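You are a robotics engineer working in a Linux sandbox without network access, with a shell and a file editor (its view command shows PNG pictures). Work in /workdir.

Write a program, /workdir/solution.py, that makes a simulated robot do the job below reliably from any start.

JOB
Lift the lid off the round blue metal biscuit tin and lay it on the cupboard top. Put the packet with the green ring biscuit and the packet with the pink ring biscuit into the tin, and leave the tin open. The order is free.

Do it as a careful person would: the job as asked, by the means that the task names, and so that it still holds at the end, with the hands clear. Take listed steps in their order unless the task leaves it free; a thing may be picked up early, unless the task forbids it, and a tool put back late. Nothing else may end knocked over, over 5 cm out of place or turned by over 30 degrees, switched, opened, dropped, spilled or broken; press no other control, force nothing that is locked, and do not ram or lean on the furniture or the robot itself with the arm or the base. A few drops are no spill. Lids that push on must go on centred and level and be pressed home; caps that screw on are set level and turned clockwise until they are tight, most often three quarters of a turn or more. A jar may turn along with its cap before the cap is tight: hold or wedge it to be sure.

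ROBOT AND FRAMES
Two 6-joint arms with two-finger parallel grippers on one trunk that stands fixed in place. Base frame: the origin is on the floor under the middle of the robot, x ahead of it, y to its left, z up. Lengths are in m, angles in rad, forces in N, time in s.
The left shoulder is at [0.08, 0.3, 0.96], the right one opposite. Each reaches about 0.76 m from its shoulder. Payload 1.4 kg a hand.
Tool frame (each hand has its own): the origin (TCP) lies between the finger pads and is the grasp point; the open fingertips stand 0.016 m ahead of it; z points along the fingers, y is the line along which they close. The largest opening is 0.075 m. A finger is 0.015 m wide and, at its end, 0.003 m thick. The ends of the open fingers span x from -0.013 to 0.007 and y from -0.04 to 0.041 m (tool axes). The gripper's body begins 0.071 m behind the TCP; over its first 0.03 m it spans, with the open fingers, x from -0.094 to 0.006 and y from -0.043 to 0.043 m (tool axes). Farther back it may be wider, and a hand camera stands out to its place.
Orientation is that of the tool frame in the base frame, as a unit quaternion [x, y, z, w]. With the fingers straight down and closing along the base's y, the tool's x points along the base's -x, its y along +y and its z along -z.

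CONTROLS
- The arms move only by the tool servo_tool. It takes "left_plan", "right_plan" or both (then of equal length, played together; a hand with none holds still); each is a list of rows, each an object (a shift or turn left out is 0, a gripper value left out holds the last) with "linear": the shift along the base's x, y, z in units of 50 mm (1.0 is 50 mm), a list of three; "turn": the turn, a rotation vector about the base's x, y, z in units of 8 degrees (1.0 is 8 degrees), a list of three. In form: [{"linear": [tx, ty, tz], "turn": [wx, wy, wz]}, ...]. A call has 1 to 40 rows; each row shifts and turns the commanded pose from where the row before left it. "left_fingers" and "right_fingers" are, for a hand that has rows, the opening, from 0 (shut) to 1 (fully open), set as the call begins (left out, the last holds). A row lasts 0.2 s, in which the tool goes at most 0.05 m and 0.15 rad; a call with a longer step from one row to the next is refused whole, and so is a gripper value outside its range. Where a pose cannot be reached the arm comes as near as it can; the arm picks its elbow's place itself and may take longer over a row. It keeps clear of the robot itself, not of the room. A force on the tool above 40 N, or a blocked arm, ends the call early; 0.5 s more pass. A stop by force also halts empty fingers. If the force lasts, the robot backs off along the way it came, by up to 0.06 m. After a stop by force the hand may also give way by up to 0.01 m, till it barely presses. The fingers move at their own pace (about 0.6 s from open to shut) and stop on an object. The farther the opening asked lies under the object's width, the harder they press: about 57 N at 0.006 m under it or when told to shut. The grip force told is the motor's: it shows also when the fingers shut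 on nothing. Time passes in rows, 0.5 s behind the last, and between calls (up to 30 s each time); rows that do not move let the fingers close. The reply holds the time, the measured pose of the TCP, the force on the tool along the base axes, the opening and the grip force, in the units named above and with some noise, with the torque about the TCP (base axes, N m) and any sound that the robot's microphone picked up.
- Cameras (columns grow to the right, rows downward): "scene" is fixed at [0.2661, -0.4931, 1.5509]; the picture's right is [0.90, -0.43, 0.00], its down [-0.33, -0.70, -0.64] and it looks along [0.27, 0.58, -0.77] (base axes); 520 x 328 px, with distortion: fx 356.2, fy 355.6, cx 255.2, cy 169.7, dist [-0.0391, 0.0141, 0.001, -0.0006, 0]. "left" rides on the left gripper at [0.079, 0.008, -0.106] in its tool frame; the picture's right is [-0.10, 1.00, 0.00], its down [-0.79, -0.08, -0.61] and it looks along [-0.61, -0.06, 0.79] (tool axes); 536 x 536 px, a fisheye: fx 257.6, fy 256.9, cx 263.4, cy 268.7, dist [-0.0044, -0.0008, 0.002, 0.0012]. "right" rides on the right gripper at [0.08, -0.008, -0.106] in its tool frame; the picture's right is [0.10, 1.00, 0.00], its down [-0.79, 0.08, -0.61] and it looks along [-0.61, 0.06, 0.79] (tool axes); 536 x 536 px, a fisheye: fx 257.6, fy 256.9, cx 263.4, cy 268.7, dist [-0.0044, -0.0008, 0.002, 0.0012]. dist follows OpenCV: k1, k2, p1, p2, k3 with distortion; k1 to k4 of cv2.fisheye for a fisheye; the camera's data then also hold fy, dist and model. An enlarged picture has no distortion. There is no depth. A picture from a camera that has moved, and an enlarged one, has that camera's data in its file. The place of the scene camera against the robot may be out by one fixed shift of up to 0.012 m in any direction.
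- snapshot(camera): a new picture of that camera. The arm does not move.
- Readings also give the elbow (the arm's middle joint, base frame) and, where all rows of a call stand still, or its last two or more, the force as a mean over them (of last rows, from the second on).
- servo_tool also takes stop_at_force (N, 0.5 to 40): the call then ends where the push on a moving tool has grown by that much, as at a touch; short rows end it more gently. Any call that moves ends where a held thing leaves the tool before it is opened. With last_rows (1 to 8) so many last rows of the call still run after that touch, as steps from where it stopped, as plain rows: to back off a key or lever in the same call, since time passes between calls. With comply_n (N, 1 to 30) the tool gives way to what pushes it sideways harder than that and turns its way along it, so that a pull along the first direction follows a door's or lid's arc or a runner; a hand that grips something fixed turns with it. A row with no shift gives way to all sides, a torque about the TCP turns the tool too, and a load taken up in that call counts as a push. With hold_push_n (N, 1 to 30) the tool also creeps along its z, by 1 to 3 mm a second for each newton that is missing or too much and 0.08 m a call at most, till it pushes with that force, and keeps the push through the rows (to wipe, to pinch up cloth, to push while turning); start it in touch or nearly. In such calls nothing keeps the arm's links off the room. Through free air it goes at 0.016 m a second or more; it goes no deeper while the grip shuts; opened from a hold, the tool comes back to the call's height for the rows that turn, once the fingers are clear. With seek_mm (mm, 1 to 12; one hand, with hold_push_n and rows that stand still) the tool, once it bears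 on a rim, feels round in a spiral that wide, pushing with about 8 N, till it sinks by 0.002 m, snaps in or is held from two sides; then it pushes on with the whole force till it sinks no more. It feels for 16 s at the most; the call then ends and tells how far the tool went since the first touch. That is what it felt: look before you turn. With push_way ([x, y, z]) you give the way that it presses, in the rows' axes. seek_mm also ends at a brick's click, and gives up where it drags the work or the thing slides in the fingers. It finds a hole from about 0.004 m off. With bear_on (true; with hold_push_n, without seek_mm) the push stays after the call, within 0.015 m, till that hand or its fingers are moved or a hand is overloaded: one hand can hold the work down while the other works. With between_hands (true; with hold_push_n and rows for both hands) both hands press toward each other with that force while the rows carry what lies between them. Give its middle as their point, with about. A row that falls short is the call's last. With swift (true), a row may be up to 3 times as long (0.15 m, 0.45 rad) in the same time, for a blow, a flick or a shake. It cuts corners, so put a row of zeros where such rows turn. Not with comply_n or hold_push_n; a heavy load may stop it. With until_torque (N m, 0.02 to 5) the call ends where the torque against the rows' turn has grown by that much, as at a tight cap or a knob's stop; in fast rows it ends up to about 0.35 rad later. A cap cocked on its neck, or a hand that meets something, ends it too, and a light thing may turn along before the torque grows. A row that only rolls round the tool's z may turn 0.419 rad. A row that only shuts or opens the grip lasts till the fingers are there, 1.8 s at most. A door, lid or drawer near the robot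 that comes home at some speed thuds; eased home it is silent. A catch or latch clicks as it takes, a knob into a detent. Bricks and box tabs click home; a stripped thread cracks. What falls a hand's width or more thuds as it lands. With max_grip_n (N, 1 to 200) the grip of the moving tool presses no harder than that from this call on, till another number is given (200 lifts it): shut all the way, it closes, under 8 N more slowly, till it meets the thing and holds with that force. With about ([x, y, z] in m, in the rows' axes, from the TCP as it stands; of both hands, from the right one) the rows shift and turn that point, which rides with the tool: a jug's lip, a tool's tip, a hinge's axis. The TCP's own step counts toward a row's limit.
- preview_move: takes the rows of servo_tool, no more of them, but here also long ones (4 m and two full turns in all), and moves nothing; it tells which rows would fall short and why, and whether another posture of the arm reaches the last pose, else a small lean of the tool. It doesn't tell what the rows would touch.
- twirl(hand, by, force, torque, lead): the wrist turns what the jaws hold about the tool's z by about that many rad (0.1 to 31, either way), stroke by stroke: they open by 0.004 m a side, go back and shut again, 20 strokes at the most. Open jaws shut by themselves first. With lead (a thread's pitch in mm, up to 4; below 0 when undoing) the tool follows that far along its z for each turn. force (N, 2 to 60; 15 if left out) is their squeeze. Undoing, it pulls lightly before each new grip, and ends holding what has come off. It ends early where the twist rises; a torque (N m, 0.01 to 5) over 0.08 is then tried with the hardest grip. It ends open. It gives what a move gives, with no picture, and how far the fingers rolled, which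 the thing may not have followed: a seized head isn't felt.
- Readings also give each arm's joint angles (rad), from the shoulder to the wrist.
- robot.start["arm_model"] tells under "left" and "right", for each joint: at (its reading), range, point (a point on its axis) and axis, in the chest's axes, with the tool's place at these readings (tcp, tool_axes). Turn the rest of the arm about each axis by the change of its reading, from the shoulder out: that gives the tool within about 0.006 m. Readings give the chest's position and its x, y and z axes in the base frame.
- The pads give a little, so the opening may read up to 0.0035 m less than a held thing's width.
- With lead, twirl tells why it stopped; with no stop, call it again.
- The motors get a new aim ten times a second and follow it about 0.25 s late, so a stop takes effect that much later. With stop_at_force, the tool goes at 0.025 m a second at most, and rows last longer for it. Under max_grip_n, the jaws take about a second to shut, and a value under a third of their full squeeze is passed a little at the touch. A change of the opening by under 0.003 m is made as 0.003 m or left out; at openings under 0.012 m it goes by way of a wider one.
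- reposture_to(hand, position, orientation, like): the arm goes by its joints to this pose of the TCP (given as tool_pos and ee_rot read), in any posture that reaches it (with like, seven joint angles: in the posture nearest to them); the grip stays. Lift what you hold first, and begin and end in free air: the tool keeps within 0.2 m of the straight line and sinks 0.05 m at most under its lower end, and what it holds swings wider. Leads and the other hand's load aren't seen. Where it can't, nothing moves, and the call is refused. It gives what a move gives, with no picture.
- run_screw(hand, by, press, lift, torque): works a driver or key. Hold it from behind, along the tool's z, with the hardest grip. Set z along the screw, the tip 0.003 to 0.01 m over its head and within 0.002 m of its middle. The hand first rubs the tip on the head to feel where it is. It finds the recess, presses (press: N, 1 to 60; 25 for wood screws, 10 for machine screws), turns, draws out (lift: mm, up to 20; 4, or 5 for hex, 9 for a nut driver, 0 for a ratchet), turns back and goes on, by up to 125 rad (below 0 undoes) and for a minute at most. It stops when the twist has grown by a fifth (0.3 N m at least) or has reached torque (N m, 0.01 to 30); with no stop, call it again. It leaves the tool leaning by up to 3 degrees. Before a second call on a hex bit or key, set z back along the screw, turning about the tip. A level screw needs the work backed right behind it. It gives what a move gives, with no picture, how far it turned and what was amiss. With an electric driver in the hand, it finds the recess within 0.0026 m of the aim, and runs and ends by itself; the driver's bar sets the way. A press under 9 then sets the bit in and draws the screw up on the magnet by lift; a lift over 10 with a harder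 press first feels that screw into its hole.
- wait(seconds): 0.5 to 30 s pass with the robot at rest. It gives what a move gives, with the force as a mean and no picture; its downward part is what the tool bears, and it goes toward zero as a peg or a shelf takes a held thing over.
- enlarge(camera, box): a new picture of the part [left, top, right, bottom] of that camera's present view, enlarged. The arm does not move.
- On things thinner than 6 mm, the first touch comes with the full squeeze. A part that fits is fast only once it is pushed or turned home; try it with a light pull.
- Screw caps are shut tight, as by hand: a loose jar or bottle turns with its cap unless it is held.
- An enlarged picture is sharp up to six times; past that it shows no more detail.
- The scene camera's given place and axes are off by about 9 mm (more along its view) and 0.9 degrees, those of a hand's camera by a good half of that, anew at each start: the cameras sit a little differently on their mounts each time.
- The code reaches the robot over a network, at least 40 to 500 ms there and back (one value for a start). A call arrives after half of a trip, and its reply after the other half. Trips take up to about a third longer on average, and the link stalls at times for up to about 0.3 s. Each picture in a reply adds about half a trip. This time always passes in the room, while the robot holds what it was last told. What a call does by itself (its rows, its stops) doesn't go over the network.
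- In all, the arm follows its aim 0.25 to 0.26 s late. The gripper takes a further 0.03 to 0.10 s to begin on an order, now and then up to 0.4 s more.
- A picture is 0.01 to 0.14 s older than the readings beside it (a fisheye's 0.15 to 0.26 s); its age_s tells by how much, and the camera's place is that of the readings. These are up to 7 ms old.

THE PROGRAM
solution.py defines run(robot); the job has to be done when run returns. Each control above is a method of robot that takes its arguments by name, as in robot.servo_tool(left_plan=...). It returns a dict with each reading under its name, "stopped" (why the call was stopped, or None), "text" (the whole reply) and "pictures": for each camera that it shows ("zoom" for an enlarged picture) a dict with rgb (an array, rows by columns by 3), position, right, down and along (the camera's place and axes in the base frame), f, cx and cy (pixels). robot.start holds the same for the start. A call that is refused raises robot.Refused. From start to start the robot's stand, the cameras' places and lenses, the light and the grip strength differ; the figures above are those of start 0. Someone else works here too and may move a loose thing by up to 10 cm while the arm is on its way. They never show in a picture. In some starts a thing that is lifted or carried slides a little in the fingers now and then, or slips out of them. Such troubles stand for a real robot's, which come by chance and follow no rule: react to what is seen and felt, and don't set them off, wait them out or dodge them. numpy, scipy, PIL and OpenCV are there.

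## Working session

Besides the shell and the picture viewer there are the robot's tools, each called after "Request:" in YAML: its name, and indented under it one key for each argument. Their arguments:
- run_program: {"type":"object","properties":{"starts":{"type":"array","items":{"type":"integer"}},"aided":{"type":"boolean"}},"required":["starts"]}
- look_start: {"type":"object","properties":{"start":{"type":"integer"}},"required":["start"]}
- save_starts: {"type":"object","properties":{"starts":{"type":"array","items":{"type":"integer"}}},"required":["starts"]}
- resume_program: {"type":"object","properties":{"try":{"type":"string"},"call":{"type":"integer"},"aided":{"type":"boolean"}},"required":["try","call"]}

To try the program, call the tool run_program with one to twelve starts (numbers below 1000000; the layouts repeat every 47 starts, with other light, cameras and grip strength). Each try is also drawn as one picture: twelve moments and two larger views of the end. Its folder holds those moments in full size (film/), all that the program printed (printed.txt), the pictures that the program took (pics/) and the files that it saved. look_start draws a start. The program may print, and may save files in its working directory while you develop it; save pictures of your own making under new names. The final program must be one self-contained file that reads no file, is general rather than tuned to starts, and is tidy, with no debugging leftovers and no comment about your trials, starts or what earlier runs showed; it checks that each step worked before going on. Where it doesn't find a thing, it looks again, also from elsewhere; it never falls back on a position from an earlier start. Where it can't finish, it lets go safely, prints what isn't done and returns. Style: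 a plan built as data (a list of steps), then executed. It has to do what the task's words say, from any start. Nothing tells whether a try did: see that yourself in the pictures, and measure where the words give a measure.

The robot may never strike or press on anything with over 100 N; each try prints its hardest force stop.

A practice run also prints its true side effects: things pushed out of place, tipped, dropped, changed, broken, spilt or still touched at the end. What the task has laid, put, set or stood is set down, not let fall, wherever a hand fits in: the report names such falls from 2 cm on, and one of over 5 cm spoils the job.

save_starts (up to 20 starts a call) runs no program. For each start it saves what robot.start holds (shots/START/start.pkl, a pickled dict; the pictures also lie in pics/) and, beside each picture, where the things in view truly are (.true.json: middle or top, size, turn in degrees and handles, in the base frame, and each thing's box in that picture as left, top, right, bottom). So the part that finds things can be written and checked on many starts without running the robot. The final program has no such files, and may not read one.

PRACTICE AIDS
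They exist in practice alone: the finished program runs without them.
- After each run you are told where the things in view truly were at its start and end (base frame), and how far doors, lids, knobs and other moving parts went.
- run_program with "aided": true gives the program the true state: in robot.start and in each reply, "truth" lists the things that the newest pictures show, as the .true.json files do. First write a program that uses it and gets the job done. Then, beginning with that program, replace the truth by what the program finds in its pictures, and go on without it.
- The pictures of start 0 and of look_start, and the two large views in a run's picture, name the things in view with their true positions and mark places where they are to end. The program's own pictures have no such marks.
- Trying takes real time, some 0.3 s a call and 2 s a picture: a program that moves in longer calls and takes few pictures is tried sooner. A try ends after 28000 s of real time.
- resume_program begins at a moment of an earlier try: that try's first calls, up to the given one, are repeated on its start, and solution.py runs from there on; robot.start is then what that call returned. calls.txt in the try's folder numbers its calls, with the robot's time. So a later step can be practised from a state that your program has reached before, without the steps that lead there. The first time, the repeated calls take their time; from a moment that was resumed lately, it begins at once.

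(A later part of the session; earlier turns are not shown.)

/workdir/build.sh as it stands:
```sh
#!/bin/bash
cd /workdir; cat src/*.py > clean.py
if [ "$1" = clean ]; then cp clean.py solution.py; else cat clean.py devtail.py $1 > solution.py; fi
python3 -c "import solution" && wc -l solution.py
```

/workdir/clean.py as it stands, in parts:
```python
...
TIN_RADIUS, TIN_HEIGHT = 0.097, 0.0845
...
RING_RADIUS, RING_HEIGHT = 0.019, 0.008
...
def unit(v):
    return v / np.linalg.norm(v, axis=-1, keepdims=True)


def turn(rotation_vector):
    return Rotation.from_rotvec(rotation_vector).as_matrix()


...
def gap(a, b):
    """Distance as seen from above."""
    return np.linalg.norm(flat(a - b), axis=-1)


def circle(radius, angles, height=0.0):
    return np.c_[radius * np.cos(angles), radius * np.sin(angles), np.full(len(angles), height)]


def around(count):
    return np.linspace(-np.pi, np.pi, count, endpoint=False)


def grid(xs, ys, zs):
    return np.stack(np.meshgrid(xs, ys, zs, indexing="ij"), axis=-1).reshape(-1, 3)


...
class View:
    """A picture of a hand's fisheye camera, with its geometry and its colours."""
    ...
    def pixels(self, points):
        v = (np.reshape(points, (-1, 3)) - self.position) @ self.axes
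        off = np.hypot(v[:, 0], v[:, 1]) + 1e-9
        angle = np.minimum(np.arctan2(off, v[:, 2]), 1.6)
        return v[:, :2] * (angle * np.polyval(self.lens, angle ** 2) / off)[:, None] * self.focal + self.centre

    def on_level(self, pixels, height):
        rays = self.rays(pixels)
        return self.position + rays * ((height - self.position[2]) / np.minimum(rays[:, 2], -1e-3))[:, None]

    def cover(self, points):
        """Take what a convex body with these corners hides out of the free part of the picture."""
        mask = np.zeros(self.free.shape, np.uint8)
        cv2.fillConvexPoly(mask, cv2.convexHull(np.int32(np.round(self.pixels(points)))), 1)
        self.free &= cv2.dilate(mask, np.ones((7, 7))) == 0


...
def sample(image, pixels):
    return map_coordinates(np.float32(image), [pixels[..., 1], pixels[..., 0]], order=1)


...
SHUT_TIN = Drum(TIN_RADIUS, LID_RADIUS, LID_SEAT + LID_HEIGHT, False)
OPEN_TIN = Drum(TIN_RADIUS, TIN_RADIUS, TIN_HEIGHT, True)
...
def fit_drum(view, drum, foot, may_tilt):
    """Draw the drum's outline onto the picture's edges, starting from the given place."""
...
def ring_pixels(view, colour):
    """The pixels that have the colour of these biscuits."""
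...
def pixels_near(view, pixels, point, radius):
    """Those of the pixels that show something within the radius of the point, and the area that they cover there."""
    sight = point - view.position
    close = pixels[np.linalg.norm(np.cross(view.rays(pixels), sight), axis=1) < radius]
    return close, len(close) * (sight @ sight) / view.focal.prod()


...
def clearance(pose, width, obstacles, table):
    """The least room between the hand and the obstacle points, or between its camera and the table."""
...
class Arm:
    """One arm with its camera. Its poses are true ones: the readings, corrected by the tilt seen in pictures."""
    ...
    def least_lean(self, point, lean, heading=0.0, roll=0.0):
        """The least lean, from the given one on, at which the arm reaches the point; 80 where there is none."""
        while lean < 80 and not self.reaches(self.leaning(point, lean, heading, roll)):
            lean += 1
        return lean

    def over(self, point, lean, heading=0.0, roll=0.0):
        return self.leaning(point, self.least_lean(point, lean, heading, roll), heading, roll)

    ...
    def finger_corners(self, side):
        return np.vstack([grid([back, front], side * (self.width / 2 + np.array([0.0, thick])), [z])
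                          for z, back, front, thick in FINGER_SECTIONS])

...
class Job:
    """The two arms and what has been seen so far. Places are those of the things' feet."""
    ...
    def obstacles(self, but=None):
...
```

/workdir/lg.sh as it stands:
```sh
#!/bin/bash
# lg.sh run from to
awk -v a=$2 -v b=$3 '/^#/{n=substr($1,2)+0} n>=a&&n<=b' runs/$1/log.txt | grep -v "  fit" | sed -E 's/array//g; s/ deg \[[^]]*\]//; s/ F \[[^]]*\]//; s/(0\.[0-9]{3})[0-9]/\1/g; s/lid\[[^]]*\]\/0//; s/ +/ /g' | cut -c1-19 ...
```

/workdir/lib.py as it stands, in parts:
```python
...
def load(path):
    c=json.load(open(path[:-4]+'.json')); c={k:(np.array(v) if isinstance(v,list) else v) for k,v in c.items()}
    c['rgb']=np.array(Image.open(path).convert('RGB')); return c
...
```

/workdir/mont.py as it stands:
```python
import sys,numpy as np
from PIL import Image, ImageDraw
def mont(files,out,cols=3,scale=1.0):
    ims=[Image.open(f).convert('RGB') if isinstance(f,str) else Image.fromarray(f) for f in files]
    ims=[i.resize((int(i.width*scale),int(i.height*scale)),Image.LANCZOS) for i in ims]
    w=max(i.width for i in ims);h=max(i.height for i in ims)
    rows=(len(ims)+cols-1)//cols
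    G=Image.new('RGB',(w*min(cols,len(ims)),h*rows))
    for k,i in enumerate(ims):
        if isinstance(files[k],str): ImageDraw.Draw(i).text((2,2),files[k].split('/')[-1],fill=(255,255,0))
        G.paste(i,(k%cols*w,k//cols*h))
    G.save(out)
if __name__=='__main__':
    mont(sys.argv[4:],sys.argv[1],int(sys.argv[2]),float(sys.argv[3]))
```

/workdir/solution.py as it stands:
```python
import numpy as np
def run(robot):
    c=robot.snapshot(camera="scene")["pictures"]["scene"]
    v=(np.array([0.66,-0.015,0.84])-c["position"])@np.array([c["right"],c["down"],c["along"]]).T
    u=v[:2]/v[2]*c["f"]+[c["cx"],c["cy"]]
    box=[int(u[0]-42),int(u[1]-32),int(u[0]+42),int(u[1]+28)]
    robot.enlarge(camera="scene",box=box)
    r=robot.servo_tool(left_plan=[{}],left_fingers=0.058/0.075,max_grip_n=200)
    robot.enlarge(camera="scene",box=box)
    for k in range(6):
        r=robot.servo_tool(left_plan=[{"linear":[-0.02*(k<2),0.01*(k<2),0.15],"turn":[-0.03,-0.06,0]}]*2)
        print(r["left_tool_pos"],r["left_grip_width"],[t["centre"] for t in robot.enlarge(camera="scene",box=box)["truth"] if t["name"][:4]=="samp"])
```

Request:
resume_program:
  try: "015_start11"
  call: 61
  aided: true

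```text
start 11: the program ran to its end; ended at 142 s after 16 calls; force stops 0; side effects: none; picture: runs/017_start11/film.png
truly, at the start (base frame, m): biscuit tin middle [0.68, 0.0, 0.842], turned 0.0 degrees; sample packet middle [0.57, 0.13, 0.809], turned 0.0 degrees; sample packet middle [0.535, 0.04, 0.809], turned 0.0 degrees; four-ring packet middle [0.6, -0.18, 0.807], turned 0.0 degrees; lid middle [0.68, 0.0, 0.888], turned 0.0 degrees
truly, at the end (base frame, m): biscuit tin middle [0.666, 0.001, 0.842], turned -3.0 degrees; sample packet middle [0.648, -0.01, 0.83]; sample packet middle [0.639, -0.015, 0.814]; four-ring packet middle [0.6, -0.18, 0.807], turned 0.0 degrees; lid middle [0.683, 0.302, 0.817], turned 26.0 degrees
truly, parts that move: right stock cupboard door turns from 0 (shut) to 108 (open) degrees: 0 at the start, 0 to 0 on the way, 0 at the end
[0.653, -0.0141, 0.8246] 0.0581 [[0.654, -0.019, 0.833], [0.643, -0.019, 0.816]]
[0.6489, -0.0103, 0.8313] 0.0581 [[0.648, -0.013, 0.834], [0.637, -0.015, 0.816]]
[0.6456, -0.0092, 0.841] 0.0581 [[0.649, -0.014, 0.833], [0.638, -0.016, 0.815]]
[0.6465, -0.0104, 0.8578] 0.0581 [[0.648, -0.015, 0.832], [0.638, -0.016, 0.814]]
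[0.6473, -0.0106, 0.8757] 0.0581 [[0.648, -0.01, 0.83], [0.639, -0.015, 0.814]]
[0.6469, -0.0108, 0.8863] 0.0581 [[0.648, -0.01, 0.83], [0.639, -0.015, 0.814]]
```

```bash
cd /workdir && python3 mont.py /tmp/m.png 4 0.8 $(ls runs/017_start11/pics/*zoom*.png)
```

```text
(no output)
```

View /tmp/m.png

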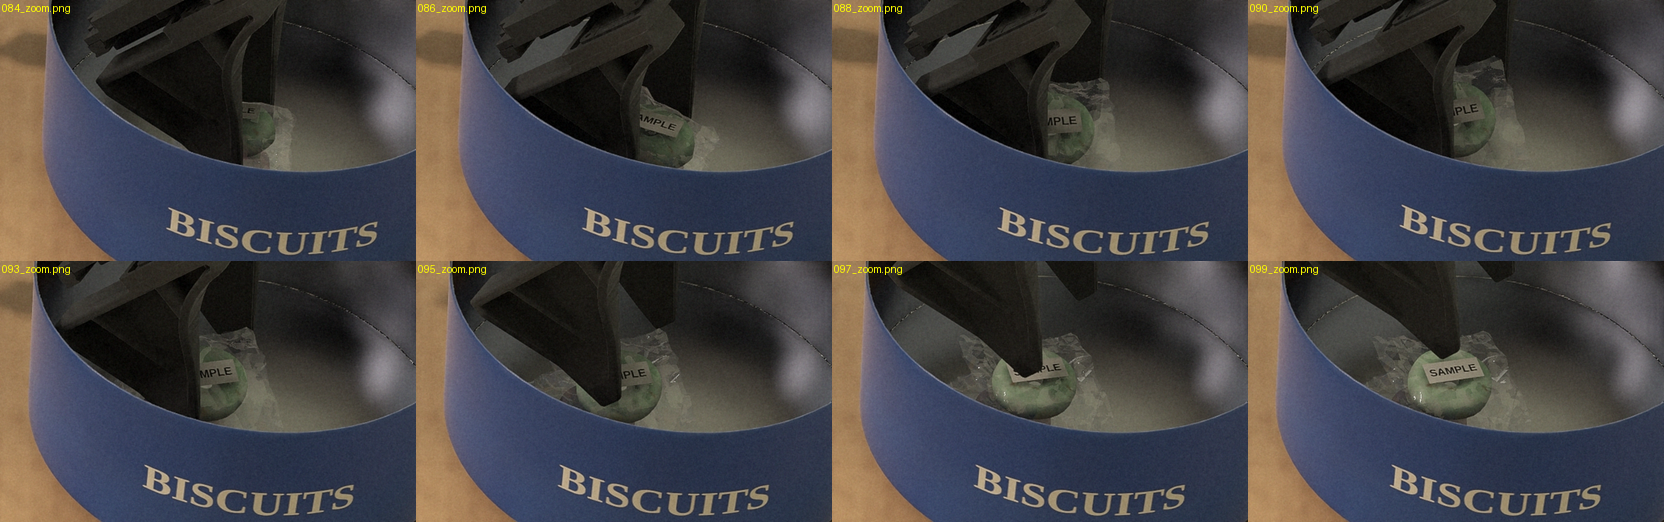

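```bash
cd /workdir && ./build.sh && grep -n "def draw" -A32 aided_v1.py | head -60; cat > ds.py <<'E'
import glob,pickle,json,numpy as np,importlib,sys
from PIL import Image
import clean as S
np.set_printoptions(precision=3,suppress=True,linewidth=200)
def items(pattern):
    for run in sorted(glob.glob('runs/'+pattern)):
        try: L=pickle.load(open(run+'/log.pkl','rb'))
        except FileNotFoundError: continue
        files=[f for f in sorted(glob.glob(run+'/pics/*.png')) if '/000_' not in f and ('left' in f or 'right' in f)]
        pos=np.array([json.load(open(f[:-4]+'.json'))['position'] for f in files]); k=0
        for e in L:
            d=np.linalg.norm(pos[k:]-e['cam']['position'],axis=1)
            if not len(d) or d.min()>3e-4: continue
            k+=int(np.argmax(d<3e-4)); e['file']=files[k]; k+=1
            yield e
def view(e):
    pic=dict(e['cam'],rgb=np.array(Image.open(e['file']).convert('RGB')))
    v=S.View(pic); v.position,v.axes=e['position'],e['axes']
    p,R=e['tool']
    class A: width=e['width']
    for c in (S.Arm.finger_corners(A,1),S.Arm.finger_corners(A,-1),S.grid([-0.094,0.006],[-0.05,0.05],[-0.056,-0.2])): v.cover(c@R.T+p)
    return v
def truth(e,name):
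    return [np.array(t['centre']) for t in e['truth'] or [] if t['name'].startswith(name)]
E
python3 - <<'E'
import sys; sys.path.insert(0,'/workdir')
from ds import *
L=list(items('01[45]_*')); print(len(L)); print(L[40]['truth'], L[40]['who'])
import collections; print(collections.Counter(e['who'] for e in L))
E
```

```text
942 solution.py
285
[{'name': 'biscuit tin', 'centre': [0.68, 0.05, 0.842], 'size': [0.196, 0.196, 0.085], 'yaw': 0.0, 'tilt': 0, 'foot_top_z': [0.8, 0.885]}, {'name': 'sample packet', 'centre': [0.57, 0.18, 0.809], 'size': [0.058, 0.06, 0.017], 'yaw': 0.0, 'tilt': 0, 'foot_top_z': [0.8, 0.817]}, {'name': 'sample packet', 'centre': [0.535, 0.09, 0.809], 'size': [0.058, 0.061, 0.017], 'yaw': 0.0, 'tilt': 0, 'foot_top_z': [0.8, 0.817]}, {'name': 'lid', 'centre': [0.68, 0.05, 0.888], 'size': [0.202, 0.202, 0.034], 'yaw': 0.0, 'tilt': 0, 'foot_top_z': [0.871, 0.905], 'handles': [[0.68, 0.05, 0.9]]}, {'name': 'four-ring packet', 'centre': [0.6, -0.13, 0.807], 'size': [0.067, 0.072, 0.014], 'yaw': 0.0, 'tilt': 0, 'foot_top_z': [0.8, 0.813]}] take_lid/look
Counter({'search/look': 141, 'put_in_tin/look': 59, 'take_packet/look': 32, 'wake/calibrate': 22, 'take_lid/look': 16, 'tin_is_open/look': 15})
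```

```bash
cd /workdir && grep -ln "hook\|pull" runs/*/solution.py old/* 2>/dev/null | head; for r in 008 009 010 011; do echo "== $r"; grep -n -i "hook\|pull" -A3 runs/${r}_start6/solution.py | head -30; done | cut -c1-200 | tail -50; python3 - <<'E'
import sys; sys.path.insert(0,'/workdir')
from ds import *
from mont import mont
L=[e for e in items('01[45]_*') if abs(e['tool'][1][2,1])>0.3]
print(len(L))
ims=[]
seen=set()
for e in L[::-1]:
    r=e['file'].split('/')[1]
    if r in seen: continue
    seen.add(r)
    ims.append(np.array(Image.open(e['file']).convert('RGB'))[0:240,110:430])
mont(ims,'/tmp/m.png',5,1.0)
E
```

```text
== 008
== 009
== 010
== 011
30
```

View /tmp/m.png

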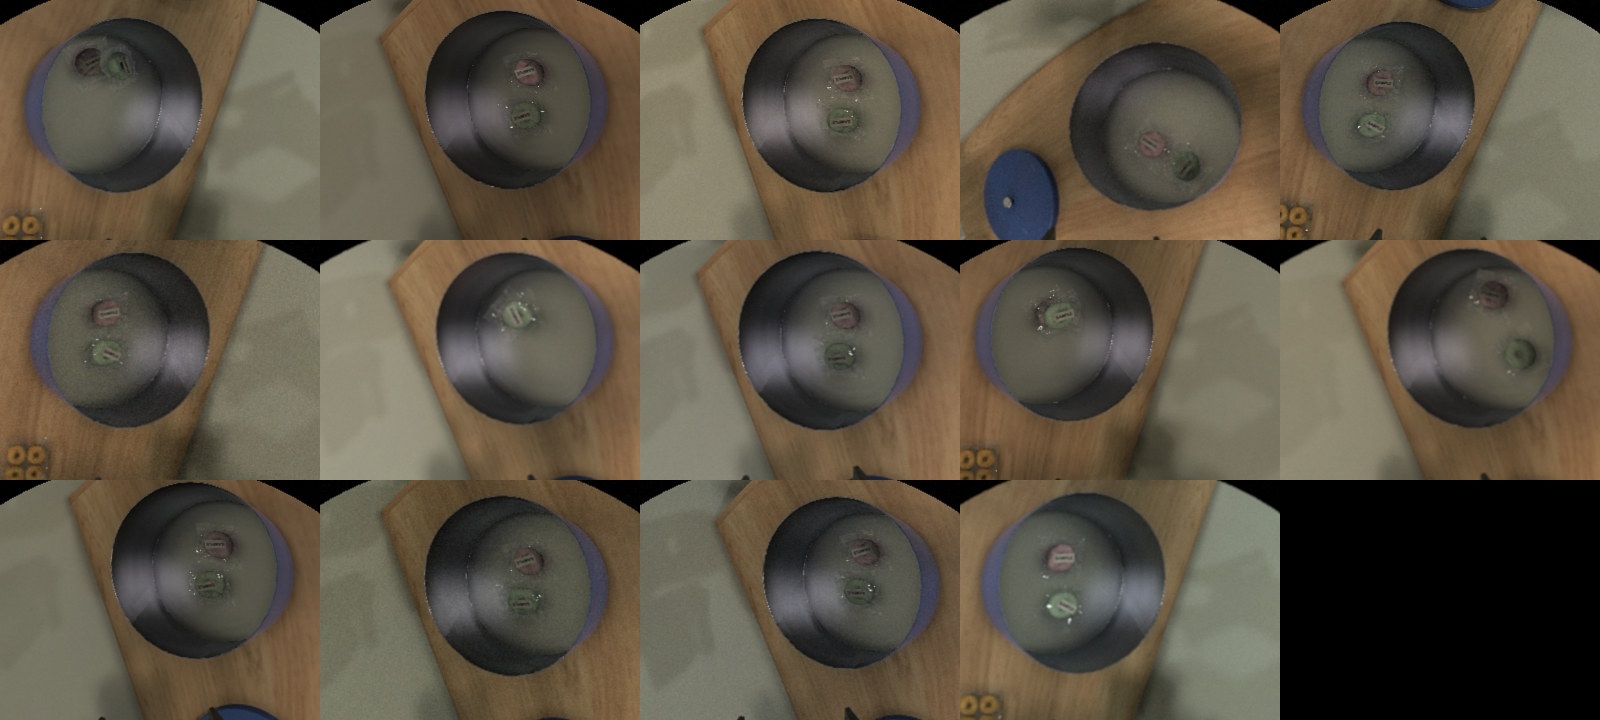

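```bash
cd /workdir && cat > t_ring.py <<'E'
from ds import *
from clean import *
from multiprocessing import Pool
def in_sight(view,tin,points):
    share=np.minimum((tin[2]+TIN_HEIGHT-points[:,2:])/(view.position[2]-points[:,2:]),1)
    d=np.array([gap(points+k*share*(view.position-points),tin) for k in np.linspace(-0.1,1,8)])
    return ((d.max(0)<TIN_RADIUS-0.003)|(d.min(0)>TIN_RADIUS+0.005))&(d[0]<0.4)
def one(e):
    if 'calib' in e['who'] or not truth(e,'bisc'): return []
    v=view(e); t=truth(e,'bisc')[0]; t[2]=0.8
    lid=truth(e,'lid'); shut=bool(lid) and lid[0][2]>0.87
    if 'put_in' in e['who']: v.cover(e['tool'][0]+0.045*unit(grid([-1,0,1],[-1,0,1],[-1.,.01,1.])))
    f=fit_drum(v,SHUT_TIN if shut else OPEN_TIN,t,True)
    rolled=abs(e['tool'][1][2,1])>0.3
    if f.support<0.6: return [(e['file'],'nofit',rolled,f.support)]
    if f.seen>0.6:
        R=turn(-f.tilt); v.axes=R@v.axes; v.position=t+R@(v.position-f.foot)
    else:
        f=fit_drum(v,f.drum,t,False); v.position=v.position+t-f.foot
    out=[]
    P=truth(e,'samp')
    for c in ('pink','green','yellow'):
        px=ring_pixels(v,c); px=px[v.free[px[:,1],px[:,0]]]
        seeds=v.on_level(px,0.808); ok=in_sight(v,t,seeds); px,seeds=px[ok],seeds[ok]
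        if len(px)<10: out.append((e['file'],c,None)); continue
        m=max(seeds[::1+len(seeds)//150],key=lambda p:pixels_near(v,px,p,RING_RADIUS)[1])
        for _ in range(2):
            close,area=pixels_near(v,px,m,1.4*RING_RADIUS)
            sh=cv2.moments(cv2.convexHull(np.int32(close)))
            if sh['m00']<10: break
            m=v.on_level([sh['m10']/sh['m00'],sh['m01']/sh['m00']],0.808)[0]
        hull=sh['m00']/len(close)*area
        outer=pixels_near(v,px,m,2.2*RING_RADIUS)[1]-area
        ring=m+circle(RING_RADIUS,around(16))
        whole=np.mean((sample(v.free,v.pixels(ring))>0.5)&in_sight(v,t,ring))
        wood=np.mean(sample(np.hypot(v.red,v.blue)<0.15,v.pixels(m+circle(0.045,around(24),-0.008)))>0.5)
        T=truth(e,'four') if c=='yellow' else P
        err=min([gap(m,p) for p in T]+[9])
        out.append((e['file'],c,m,err,area*1e4,hull*1e4,outer*1e4,whole,wood,gap(m,t)<0.097,rolled))
    return out
if __name__=='__main__':
    R=sum(Pool(8).map(one,list(items(sys.argv[1]))),[])
    pickle.dump(R,open('/tmp/R.pkl','wb'))
    print([(r[0][5:],r[2],round(r[3],2)) for r in R if r[1]=='nofit'])
    D=[r for r in R if len(r)>5]
    for c in ('pink','green','yellow'):
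        for tin in (False,True):
            A=np.array([r[3:9] for r in D if r[1]==c and r[9]==tin and r[3]<0.025 and r[7]==1])
            if len(A): print(c,'tin' if tin else 'table',len(A),'err area hull outer whole wood\n',np.percentile(A,[0,5,50,95,100],axis=0))
        for r in D:
            if r[1]==c and r[3]>=0.025 and r[4]>0.8: print('  FALSE',r[0][9:],r[2],np.array(r[3:9]).round(2),r[9])
E
nproc; time python3 t_ring.py '01[45]_*'
```

```text
2
[('014_start2/pics/050_left.png', np.False_, np.float64(0.58)), ('015_start3/pics/055_right.png', np.False_, np.float64(0.49))]
pink table 87 err area hull outer whole wood
 [[ 0.     5.893  6.944  0.     1.     0.625]
 [ 0.001  7.2    8.571  0.     1.     0.762]
 [ 0.003  8.552 10.575  0.     1.     1.   ]
 [ 0.009  9.125 11.608  0.     1.     1.   ]
 [ 0.011  9.381 12.103  0.     1.     1.   ]]
pink tin 53 err area hull outer whole wood
 [[0.001 1.898 3.823 0.    1.    0.   ]
 [0.001 2.937 4.781 0.    1.    0.   ]
 [0.003 5.315 7.826 0.    1.    0.   ]
 [0.007 6.974 9.373 0.    1.    0.   ]
 [0.017 7.215 9.766 0.    1.    0.167]]
green table 166 err area hull outer whole wood
 [[ 0.     3.348  4.147  0.     1.     0.708]
 [ 0.001  4.281  5.091  0.     1.     0.792]
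 [ 0.003  6.171  8.487  0.     1.     1.   ]
 [ 0.009  7.192 10.375  0.     1.     1.   ]
 [ 0.012  7.995 11.916  0.     1.     1.   ]]
green tin 23 err area hull outer whole wood
 [[ 0.001  3.959  4.84   0.     1.     0.   ]
 [ 0.002  4.66   6.027  0.     1.     0.   ]
 [ 0.005  6.862 10.327  0.     1.     0.   ]
 [ 0.014  7.96  11.09   0.     1.     0.   ]
 [ 0.022 10.882 11.553  0.     1.     0.   ]]
yellow table 182 err area hull outer whole wood
 [[ 0.     0.159  0.463 -0.022  1.     0.208]
 [ 0.001  1.327  2.948 -0.008  1.     0.544]
 [ 0.007  8.029 12.051  0.275  1.     0.917]
 [ 0.019 10.982 18.823  1.866  1.     1.   ]
 [ 0.024 14.446 20.524  3.712  1.     1.   ]]
  FALSE start10/pics/038_left.png [ 0.575 -0.123  0.808] [0.03 3.07 3.68 0.   1.   0.83] False
real	0m16.304s
user	0m30.634s
sys	0m1.244s
```

```bash
cd /workdir && python3 - <<'E'
from ds import *
from mont import mont
R=pickle.load(open('/tmp/R.pkl','rb'))
L={e['file']:e for e in items('01[45]_*')}
for r in R:
    e=L[r[0]]
    if abs(e['tool'][1][2,1])>0.3 and r[1] in('pink','green'):
        P=truth(e,'samp'); t=truth(e,'bisc')[0]
        n=sum(S.gap(p,t)<0.097 for p in P)
        if (r[1]=='pink' or n==2) and (len(r)<5 or r[4]<3.5 or r[7]<1): print(r[0],r[1],r[3:9] if len(r)>5 else None)
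mont(['runs/014_start2/pics/050_left.png','runs/015_start3/pics/055_right.png'],'/tmp/m.png',2,0.8)
for f in ['runs/014_start2/pics/050_left.png','runs/015_start3/pics/055_right.png']: print(L[f]['who'])
E
./lg.sh 015_start6 44 130 | grep -v "pic\|calib" | cut -c1-125 | tail -42
```

```text
runs/015_start12/pics/092_right.png pink None
runs/015_start14/pics/085_left.png pink None
runs/015_start9/pics/091_right.png pink (np.float64(0.0015912634248777002), np.float64(1.8983967993823874), np.float64(3.8229183253617802), np.float64(0.0), np.float64(1.0), np.float64(0.16666666666666666))
put_in_tin/look
put_in_tin/look
#44 t102 r pack/put_in_tin/descend to [ 0.659 -0.031 0.823] lean 43 err [ 1.8 -0. 0.6] w 0.031
#45 grip (0.058,) {} w 0.058 0.0 at [ 0.662 -0.031 0.825 ]
#46 t108 r pack/put_in_tin to [ 0.659 -0.031 0.931] lean 50 err [ -2. 0.5 -12.7] w 0.058
#47 t114 r is_packed/search to [ 0.616 -0.144 1.0366] lean 38 err [0.1 0.9 4. ] w 0.058
 LOOK {} NONE tin [ 0.676 -0.043 0.801] open tilt [0.5 0.5 0. ] lid [0.687 0.257 0.800] 
#49 t120 r is_packed/search to [ 0.53 -0.2 1.06] lean 30 err [ 2.9 -0. 6.2] w 0.058
 LOOK {} ok tin [ 0.675 -0.042 0.798] open tilt [0.7 0.6 0. ] lid [0.679 0.258 0.798] {'pink': ([ 0.669 , -0.023, 0.798]), 'g
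#51 t124 r pack/take_packet/search to [ 0.542 -0.024 0.978] lean 36 err [-0.7 -0.4 5.3] w 0.058
 LOOK {} ok tin [ 0.678 -0.042 0.800] open tilt [0.5 0.4 0. ] lid [0.681 0.261 0.800] {'pink': ([ 0.681, -0.023, 0.800]), 'gr
#53 t129 r pack/take_packet to [0.564 0.082 0.873] lean 40 err [1.3 0.1 6.8] w 0.074
 LOOK {'close': True} ok tin [ 0.678 -0.041 0.802 ] open tilt [0.5 0.4 0. ] lid [0.681 0.261 0.800] {'pink': ([ 0.958 , -0.14
#55 t132 r pack/take_packet/descend to [0.564 0.083 0.827] lean 38 err [-1.5 -0.2 0.4] w 0.074
#56 t134 r pack/take_packet/descend to [0.564 0.083 0.819] lean 38 err [ 5.8 -0.3 0.9] w 0.074
#57 t136 r pack/take_packet/descend to [0.564 0.083 0.819] lean 38 err [ 1.3 -0.3 1.4] w 0.074
#58 grip (0.032,) {'force': 6} w 0.031 0.8 at [0.562 0.081 0.821]
#59 t143 r pack/take_packet to [0.564 0.083 0.929] lean 44 err [ -6. 0.6 -10.2] w 0.031
#60 t146 r pack/put_in_tin to [ 0.553 -0.093 0.982 ] lean 42 err [-2.1 0.3 -0.7] w 0.031
 LOOK {} ok tin [ 0.678 -0.046 0.800] open tilt [0.4 0.7 0. ] lid [0.685 0.258 0.800] {'pink': ([ 0.689, -0.022, 0.800]), 'ye
#62 t150 r pack/put_in_tin to [ 0.661 -0.033 0.930] lean 50 err [-2.5 -1.4 4.1] w 0.031
 LOOK {'close': True} ok tin [ 0.676 -0.044 0.800] open tilt [0.4 0.7 0. ] lid [0.685 0.258 0.800] {'pink': ([ 0.669, -0.026,
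#64 t155 r pack/put_in_tin/descend to [ 0.659 -0.031 0.830] lean 43 err [-0.3 0.2 5.7] w 0.031
#65 t157 r pack/put_in_tin/descend to [ 0.659 -0.031 0.822] lean 43 err [4.8 0.6 7.9] w 0.031
#66 t159 r pack/put_in_tin/descend to [ 0.659 -0.031 0.822] lean 43 err [ 3.6 -0.2 3.9] w 0.031
#67 grip (0.058,) {} w 0.058 0.0 at [ 0.665 -0.029 0.829]
#68 t166 r pack/put_in_tin to [ 0.659 -0.031 0.930] lean 49 err [ -9.4 -0.5 -24.6] w 0.058
#69 t171 r is_packed/search to [ 0.615 -0.145 1.0359] lean 38 err [0.6 0.6 9.3] w 0.058
 LOOK {} NONE tin [ 0.676 -0.044 0.800] open tilt [0.4 0.7 0. ] lid [0.685 0.258 0.800] 
#71 t177 r is_packed/search to [ 0.53 -0.2 1.06] lean 30 err [ 2.2 -0.6 0.2] w 0.058
 LOOK {} ok tin [ 0.672 -0.043 0.797] open tilt [0.5 0.6 0. ] lid [0.678 0.259 0.797] {'pink': ([ 0.664, -0.018 , 0.797]), 'y
#73 t181 r is_packed/search to [ 0.53 -0.05 1.06] lean 38 err [-2.6 0.6 3. ] w 0.058
 LOOK {} ok tin [ 0.672 -0.043 0.797] open tilt [0.6 0.8 0. ] lid [0.680 0.259 0.797] {'pink': ([ 0.664, -0.019, 0.797])}
#75 t187 r is_packed/search to [ 0.557 -0.015 1.0329] lean 38 err [ 1.4 -0.1 -2.9] w 0.058
 LOOK {} NONE tin [ 0.672 -0.043 0.797] open tilt [0.6 0.8 0. ] lid [0.680 0.259 0.797] 
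#77 t192 r is_packed/search to [ 0.612 -0.144 1.0329] lean 38 err [ 12.4 118.1 -2.3] w 0.058
 LOOK {} NONE tin [ 0.672 -0.043 0.797] open tilt [0.6 0.8 0. ] lid [0.680 0.259 0.797] 
```

View /tmp/m.png

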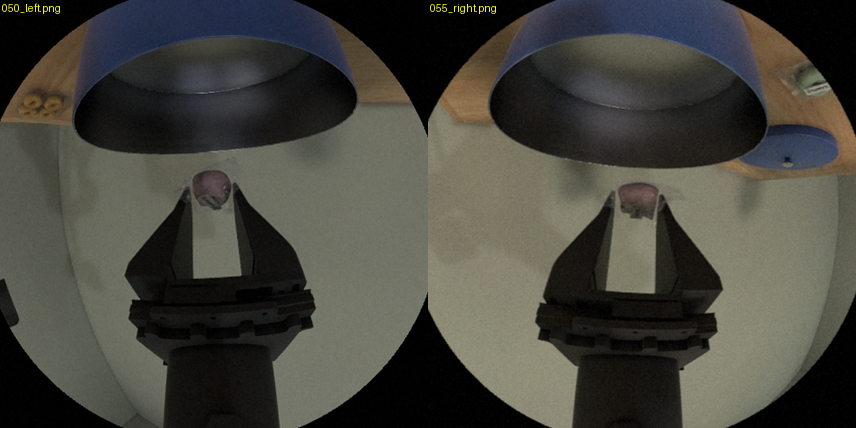

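```bash
cd /workdir && cat > fake.py <<'E'
import pickle,numpy as np
from clean import *
np.set_printoptions(precision=3,suppress=True,linewidth=200)
class R: start=pickle.load(open('shots/0/start.pkl','rb'))
job=Job(R); arm=job.arm
E
python3 - <<'E'
from fake import *
for r in (0.64,0.669,0.689,0.705,0.72):
    job.tin=np.array([0.06+r,0.3,0.8]); ob=job.obstacles()
    for h in (0.022,0.03,0.036):
        s=''
        for w in (0.058,0.066):
          for lat in (0,0.018,0.024,0.03):
            b=max((clearance(arm.over(job.tin+[x,lat,h],38),w,ob,0.8),x) for x in np.arange(-0.03,0.02,0.002))
            s+=' %5.1f(%3.0f)'%(b[0]*1000,b[1]*1000)
          s+=' |'
        print(r,h,arm.least_lean(job.tin+[-0.01,0,h],38),s)
E
```

```text
0.64 0.022 38   11.6(-14)   7.6( -8)   5.3( -4)   2.8( -2) |  11.6(-14)   7.6( -8)   5.3( -4)   2.6(  0) |
0.64 0.03 38   16.7(-12)  12.6( -6)   9.7( -2)   6.9(  0) |  16.7(-12)  12.6( -6)   9.3( -2)   5.6(  2) |
0.64 0.036 38   21.2(-12)  15.7( -4)  13.2( -2)  10.5(  2) |  21.2(-12)  14.9( -4)  11.6(  0)   8.0(  6) |
0.669 0.022 44    8.3(-12)   3.8( -8)   2.7( -6)   1.5( -4) |   8.3(-12)   3.8( -8)   2.7( -6)   1.1( -4) |
0.669 0.03 44   11.5(-10)   5.4( -2)   2.9(  0)   0.7(  4) |  11.5(-10)   5.4( -2)   2.9(  0)   0.7(  4) |
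0.669 0.036 44   14.9(-10)   8.0(  0)   5.8(  0)   3.5(  4) |  14.9(-10)   8.0(  0)   5.8(  0)   3.5(  4) |
0.689 0.022 49    7.5(-14)   3.6( -8)   2.1( -6)   0.6( -4) |   7.5(-14)   3.6( -8)   2.1( -6)   0.6( -4) |
0.689 0.03 49    7.3( -8)   3.6( -2)   2.0(  0)   0.4(  2) |   7.3( -8)   3.6( -2)   2.0(  0)   0.4(  2) |
0.689 0.036 50    9.2( -4)   3.6(  2)   1.7(  4)   0.4(  6) |   9.2( -4)   3.6(  2)   1.7(  4)   0.4(  6) |
0.705 0.022 54    5.9(-16)   2.4( -8)  -0.2( -6)  -1.5( -6) |   5.9(-16)   2.4( -8)  -0.2( -6)  -1.5( -6) |
0.705 0.03 54    7.3( -8)   3.1( -4)   1.2( -2)  -0.6(  2) |   7.3( -8)   3.1( -4)   1.2( -2)  -0.6(  2) |
0.705 0.036 54    7.3( -4)   3.2(  0)   1.3(  2)  -0.8(  6) |   7.3( -4)   3.2(  0)   1.3(  2)  -0.8(  6) |
0.72 0.022 58    1.0(-24)  -2.5(-20)  -4.3(-18)  -5.8(-14) |   1.0(-24)  -2.5(-20)  -4.3(-18)  -5.8(-14) |
0.72 0.03 59    2.8(-14)  -2.3(-12)  -2.4( -8)  -4.8( -6) |   2.8(-14)  -2.3(-12)  -2.4( -8)  -4.8( -6) |
0.72 0.036 59    3.7( -8)  -1.4( -4)  -2.3( -4)  -3.9(  0) |   3.7( -8)  -1.4( -4)  -2.3( -4)  -3.9(  0) |
```

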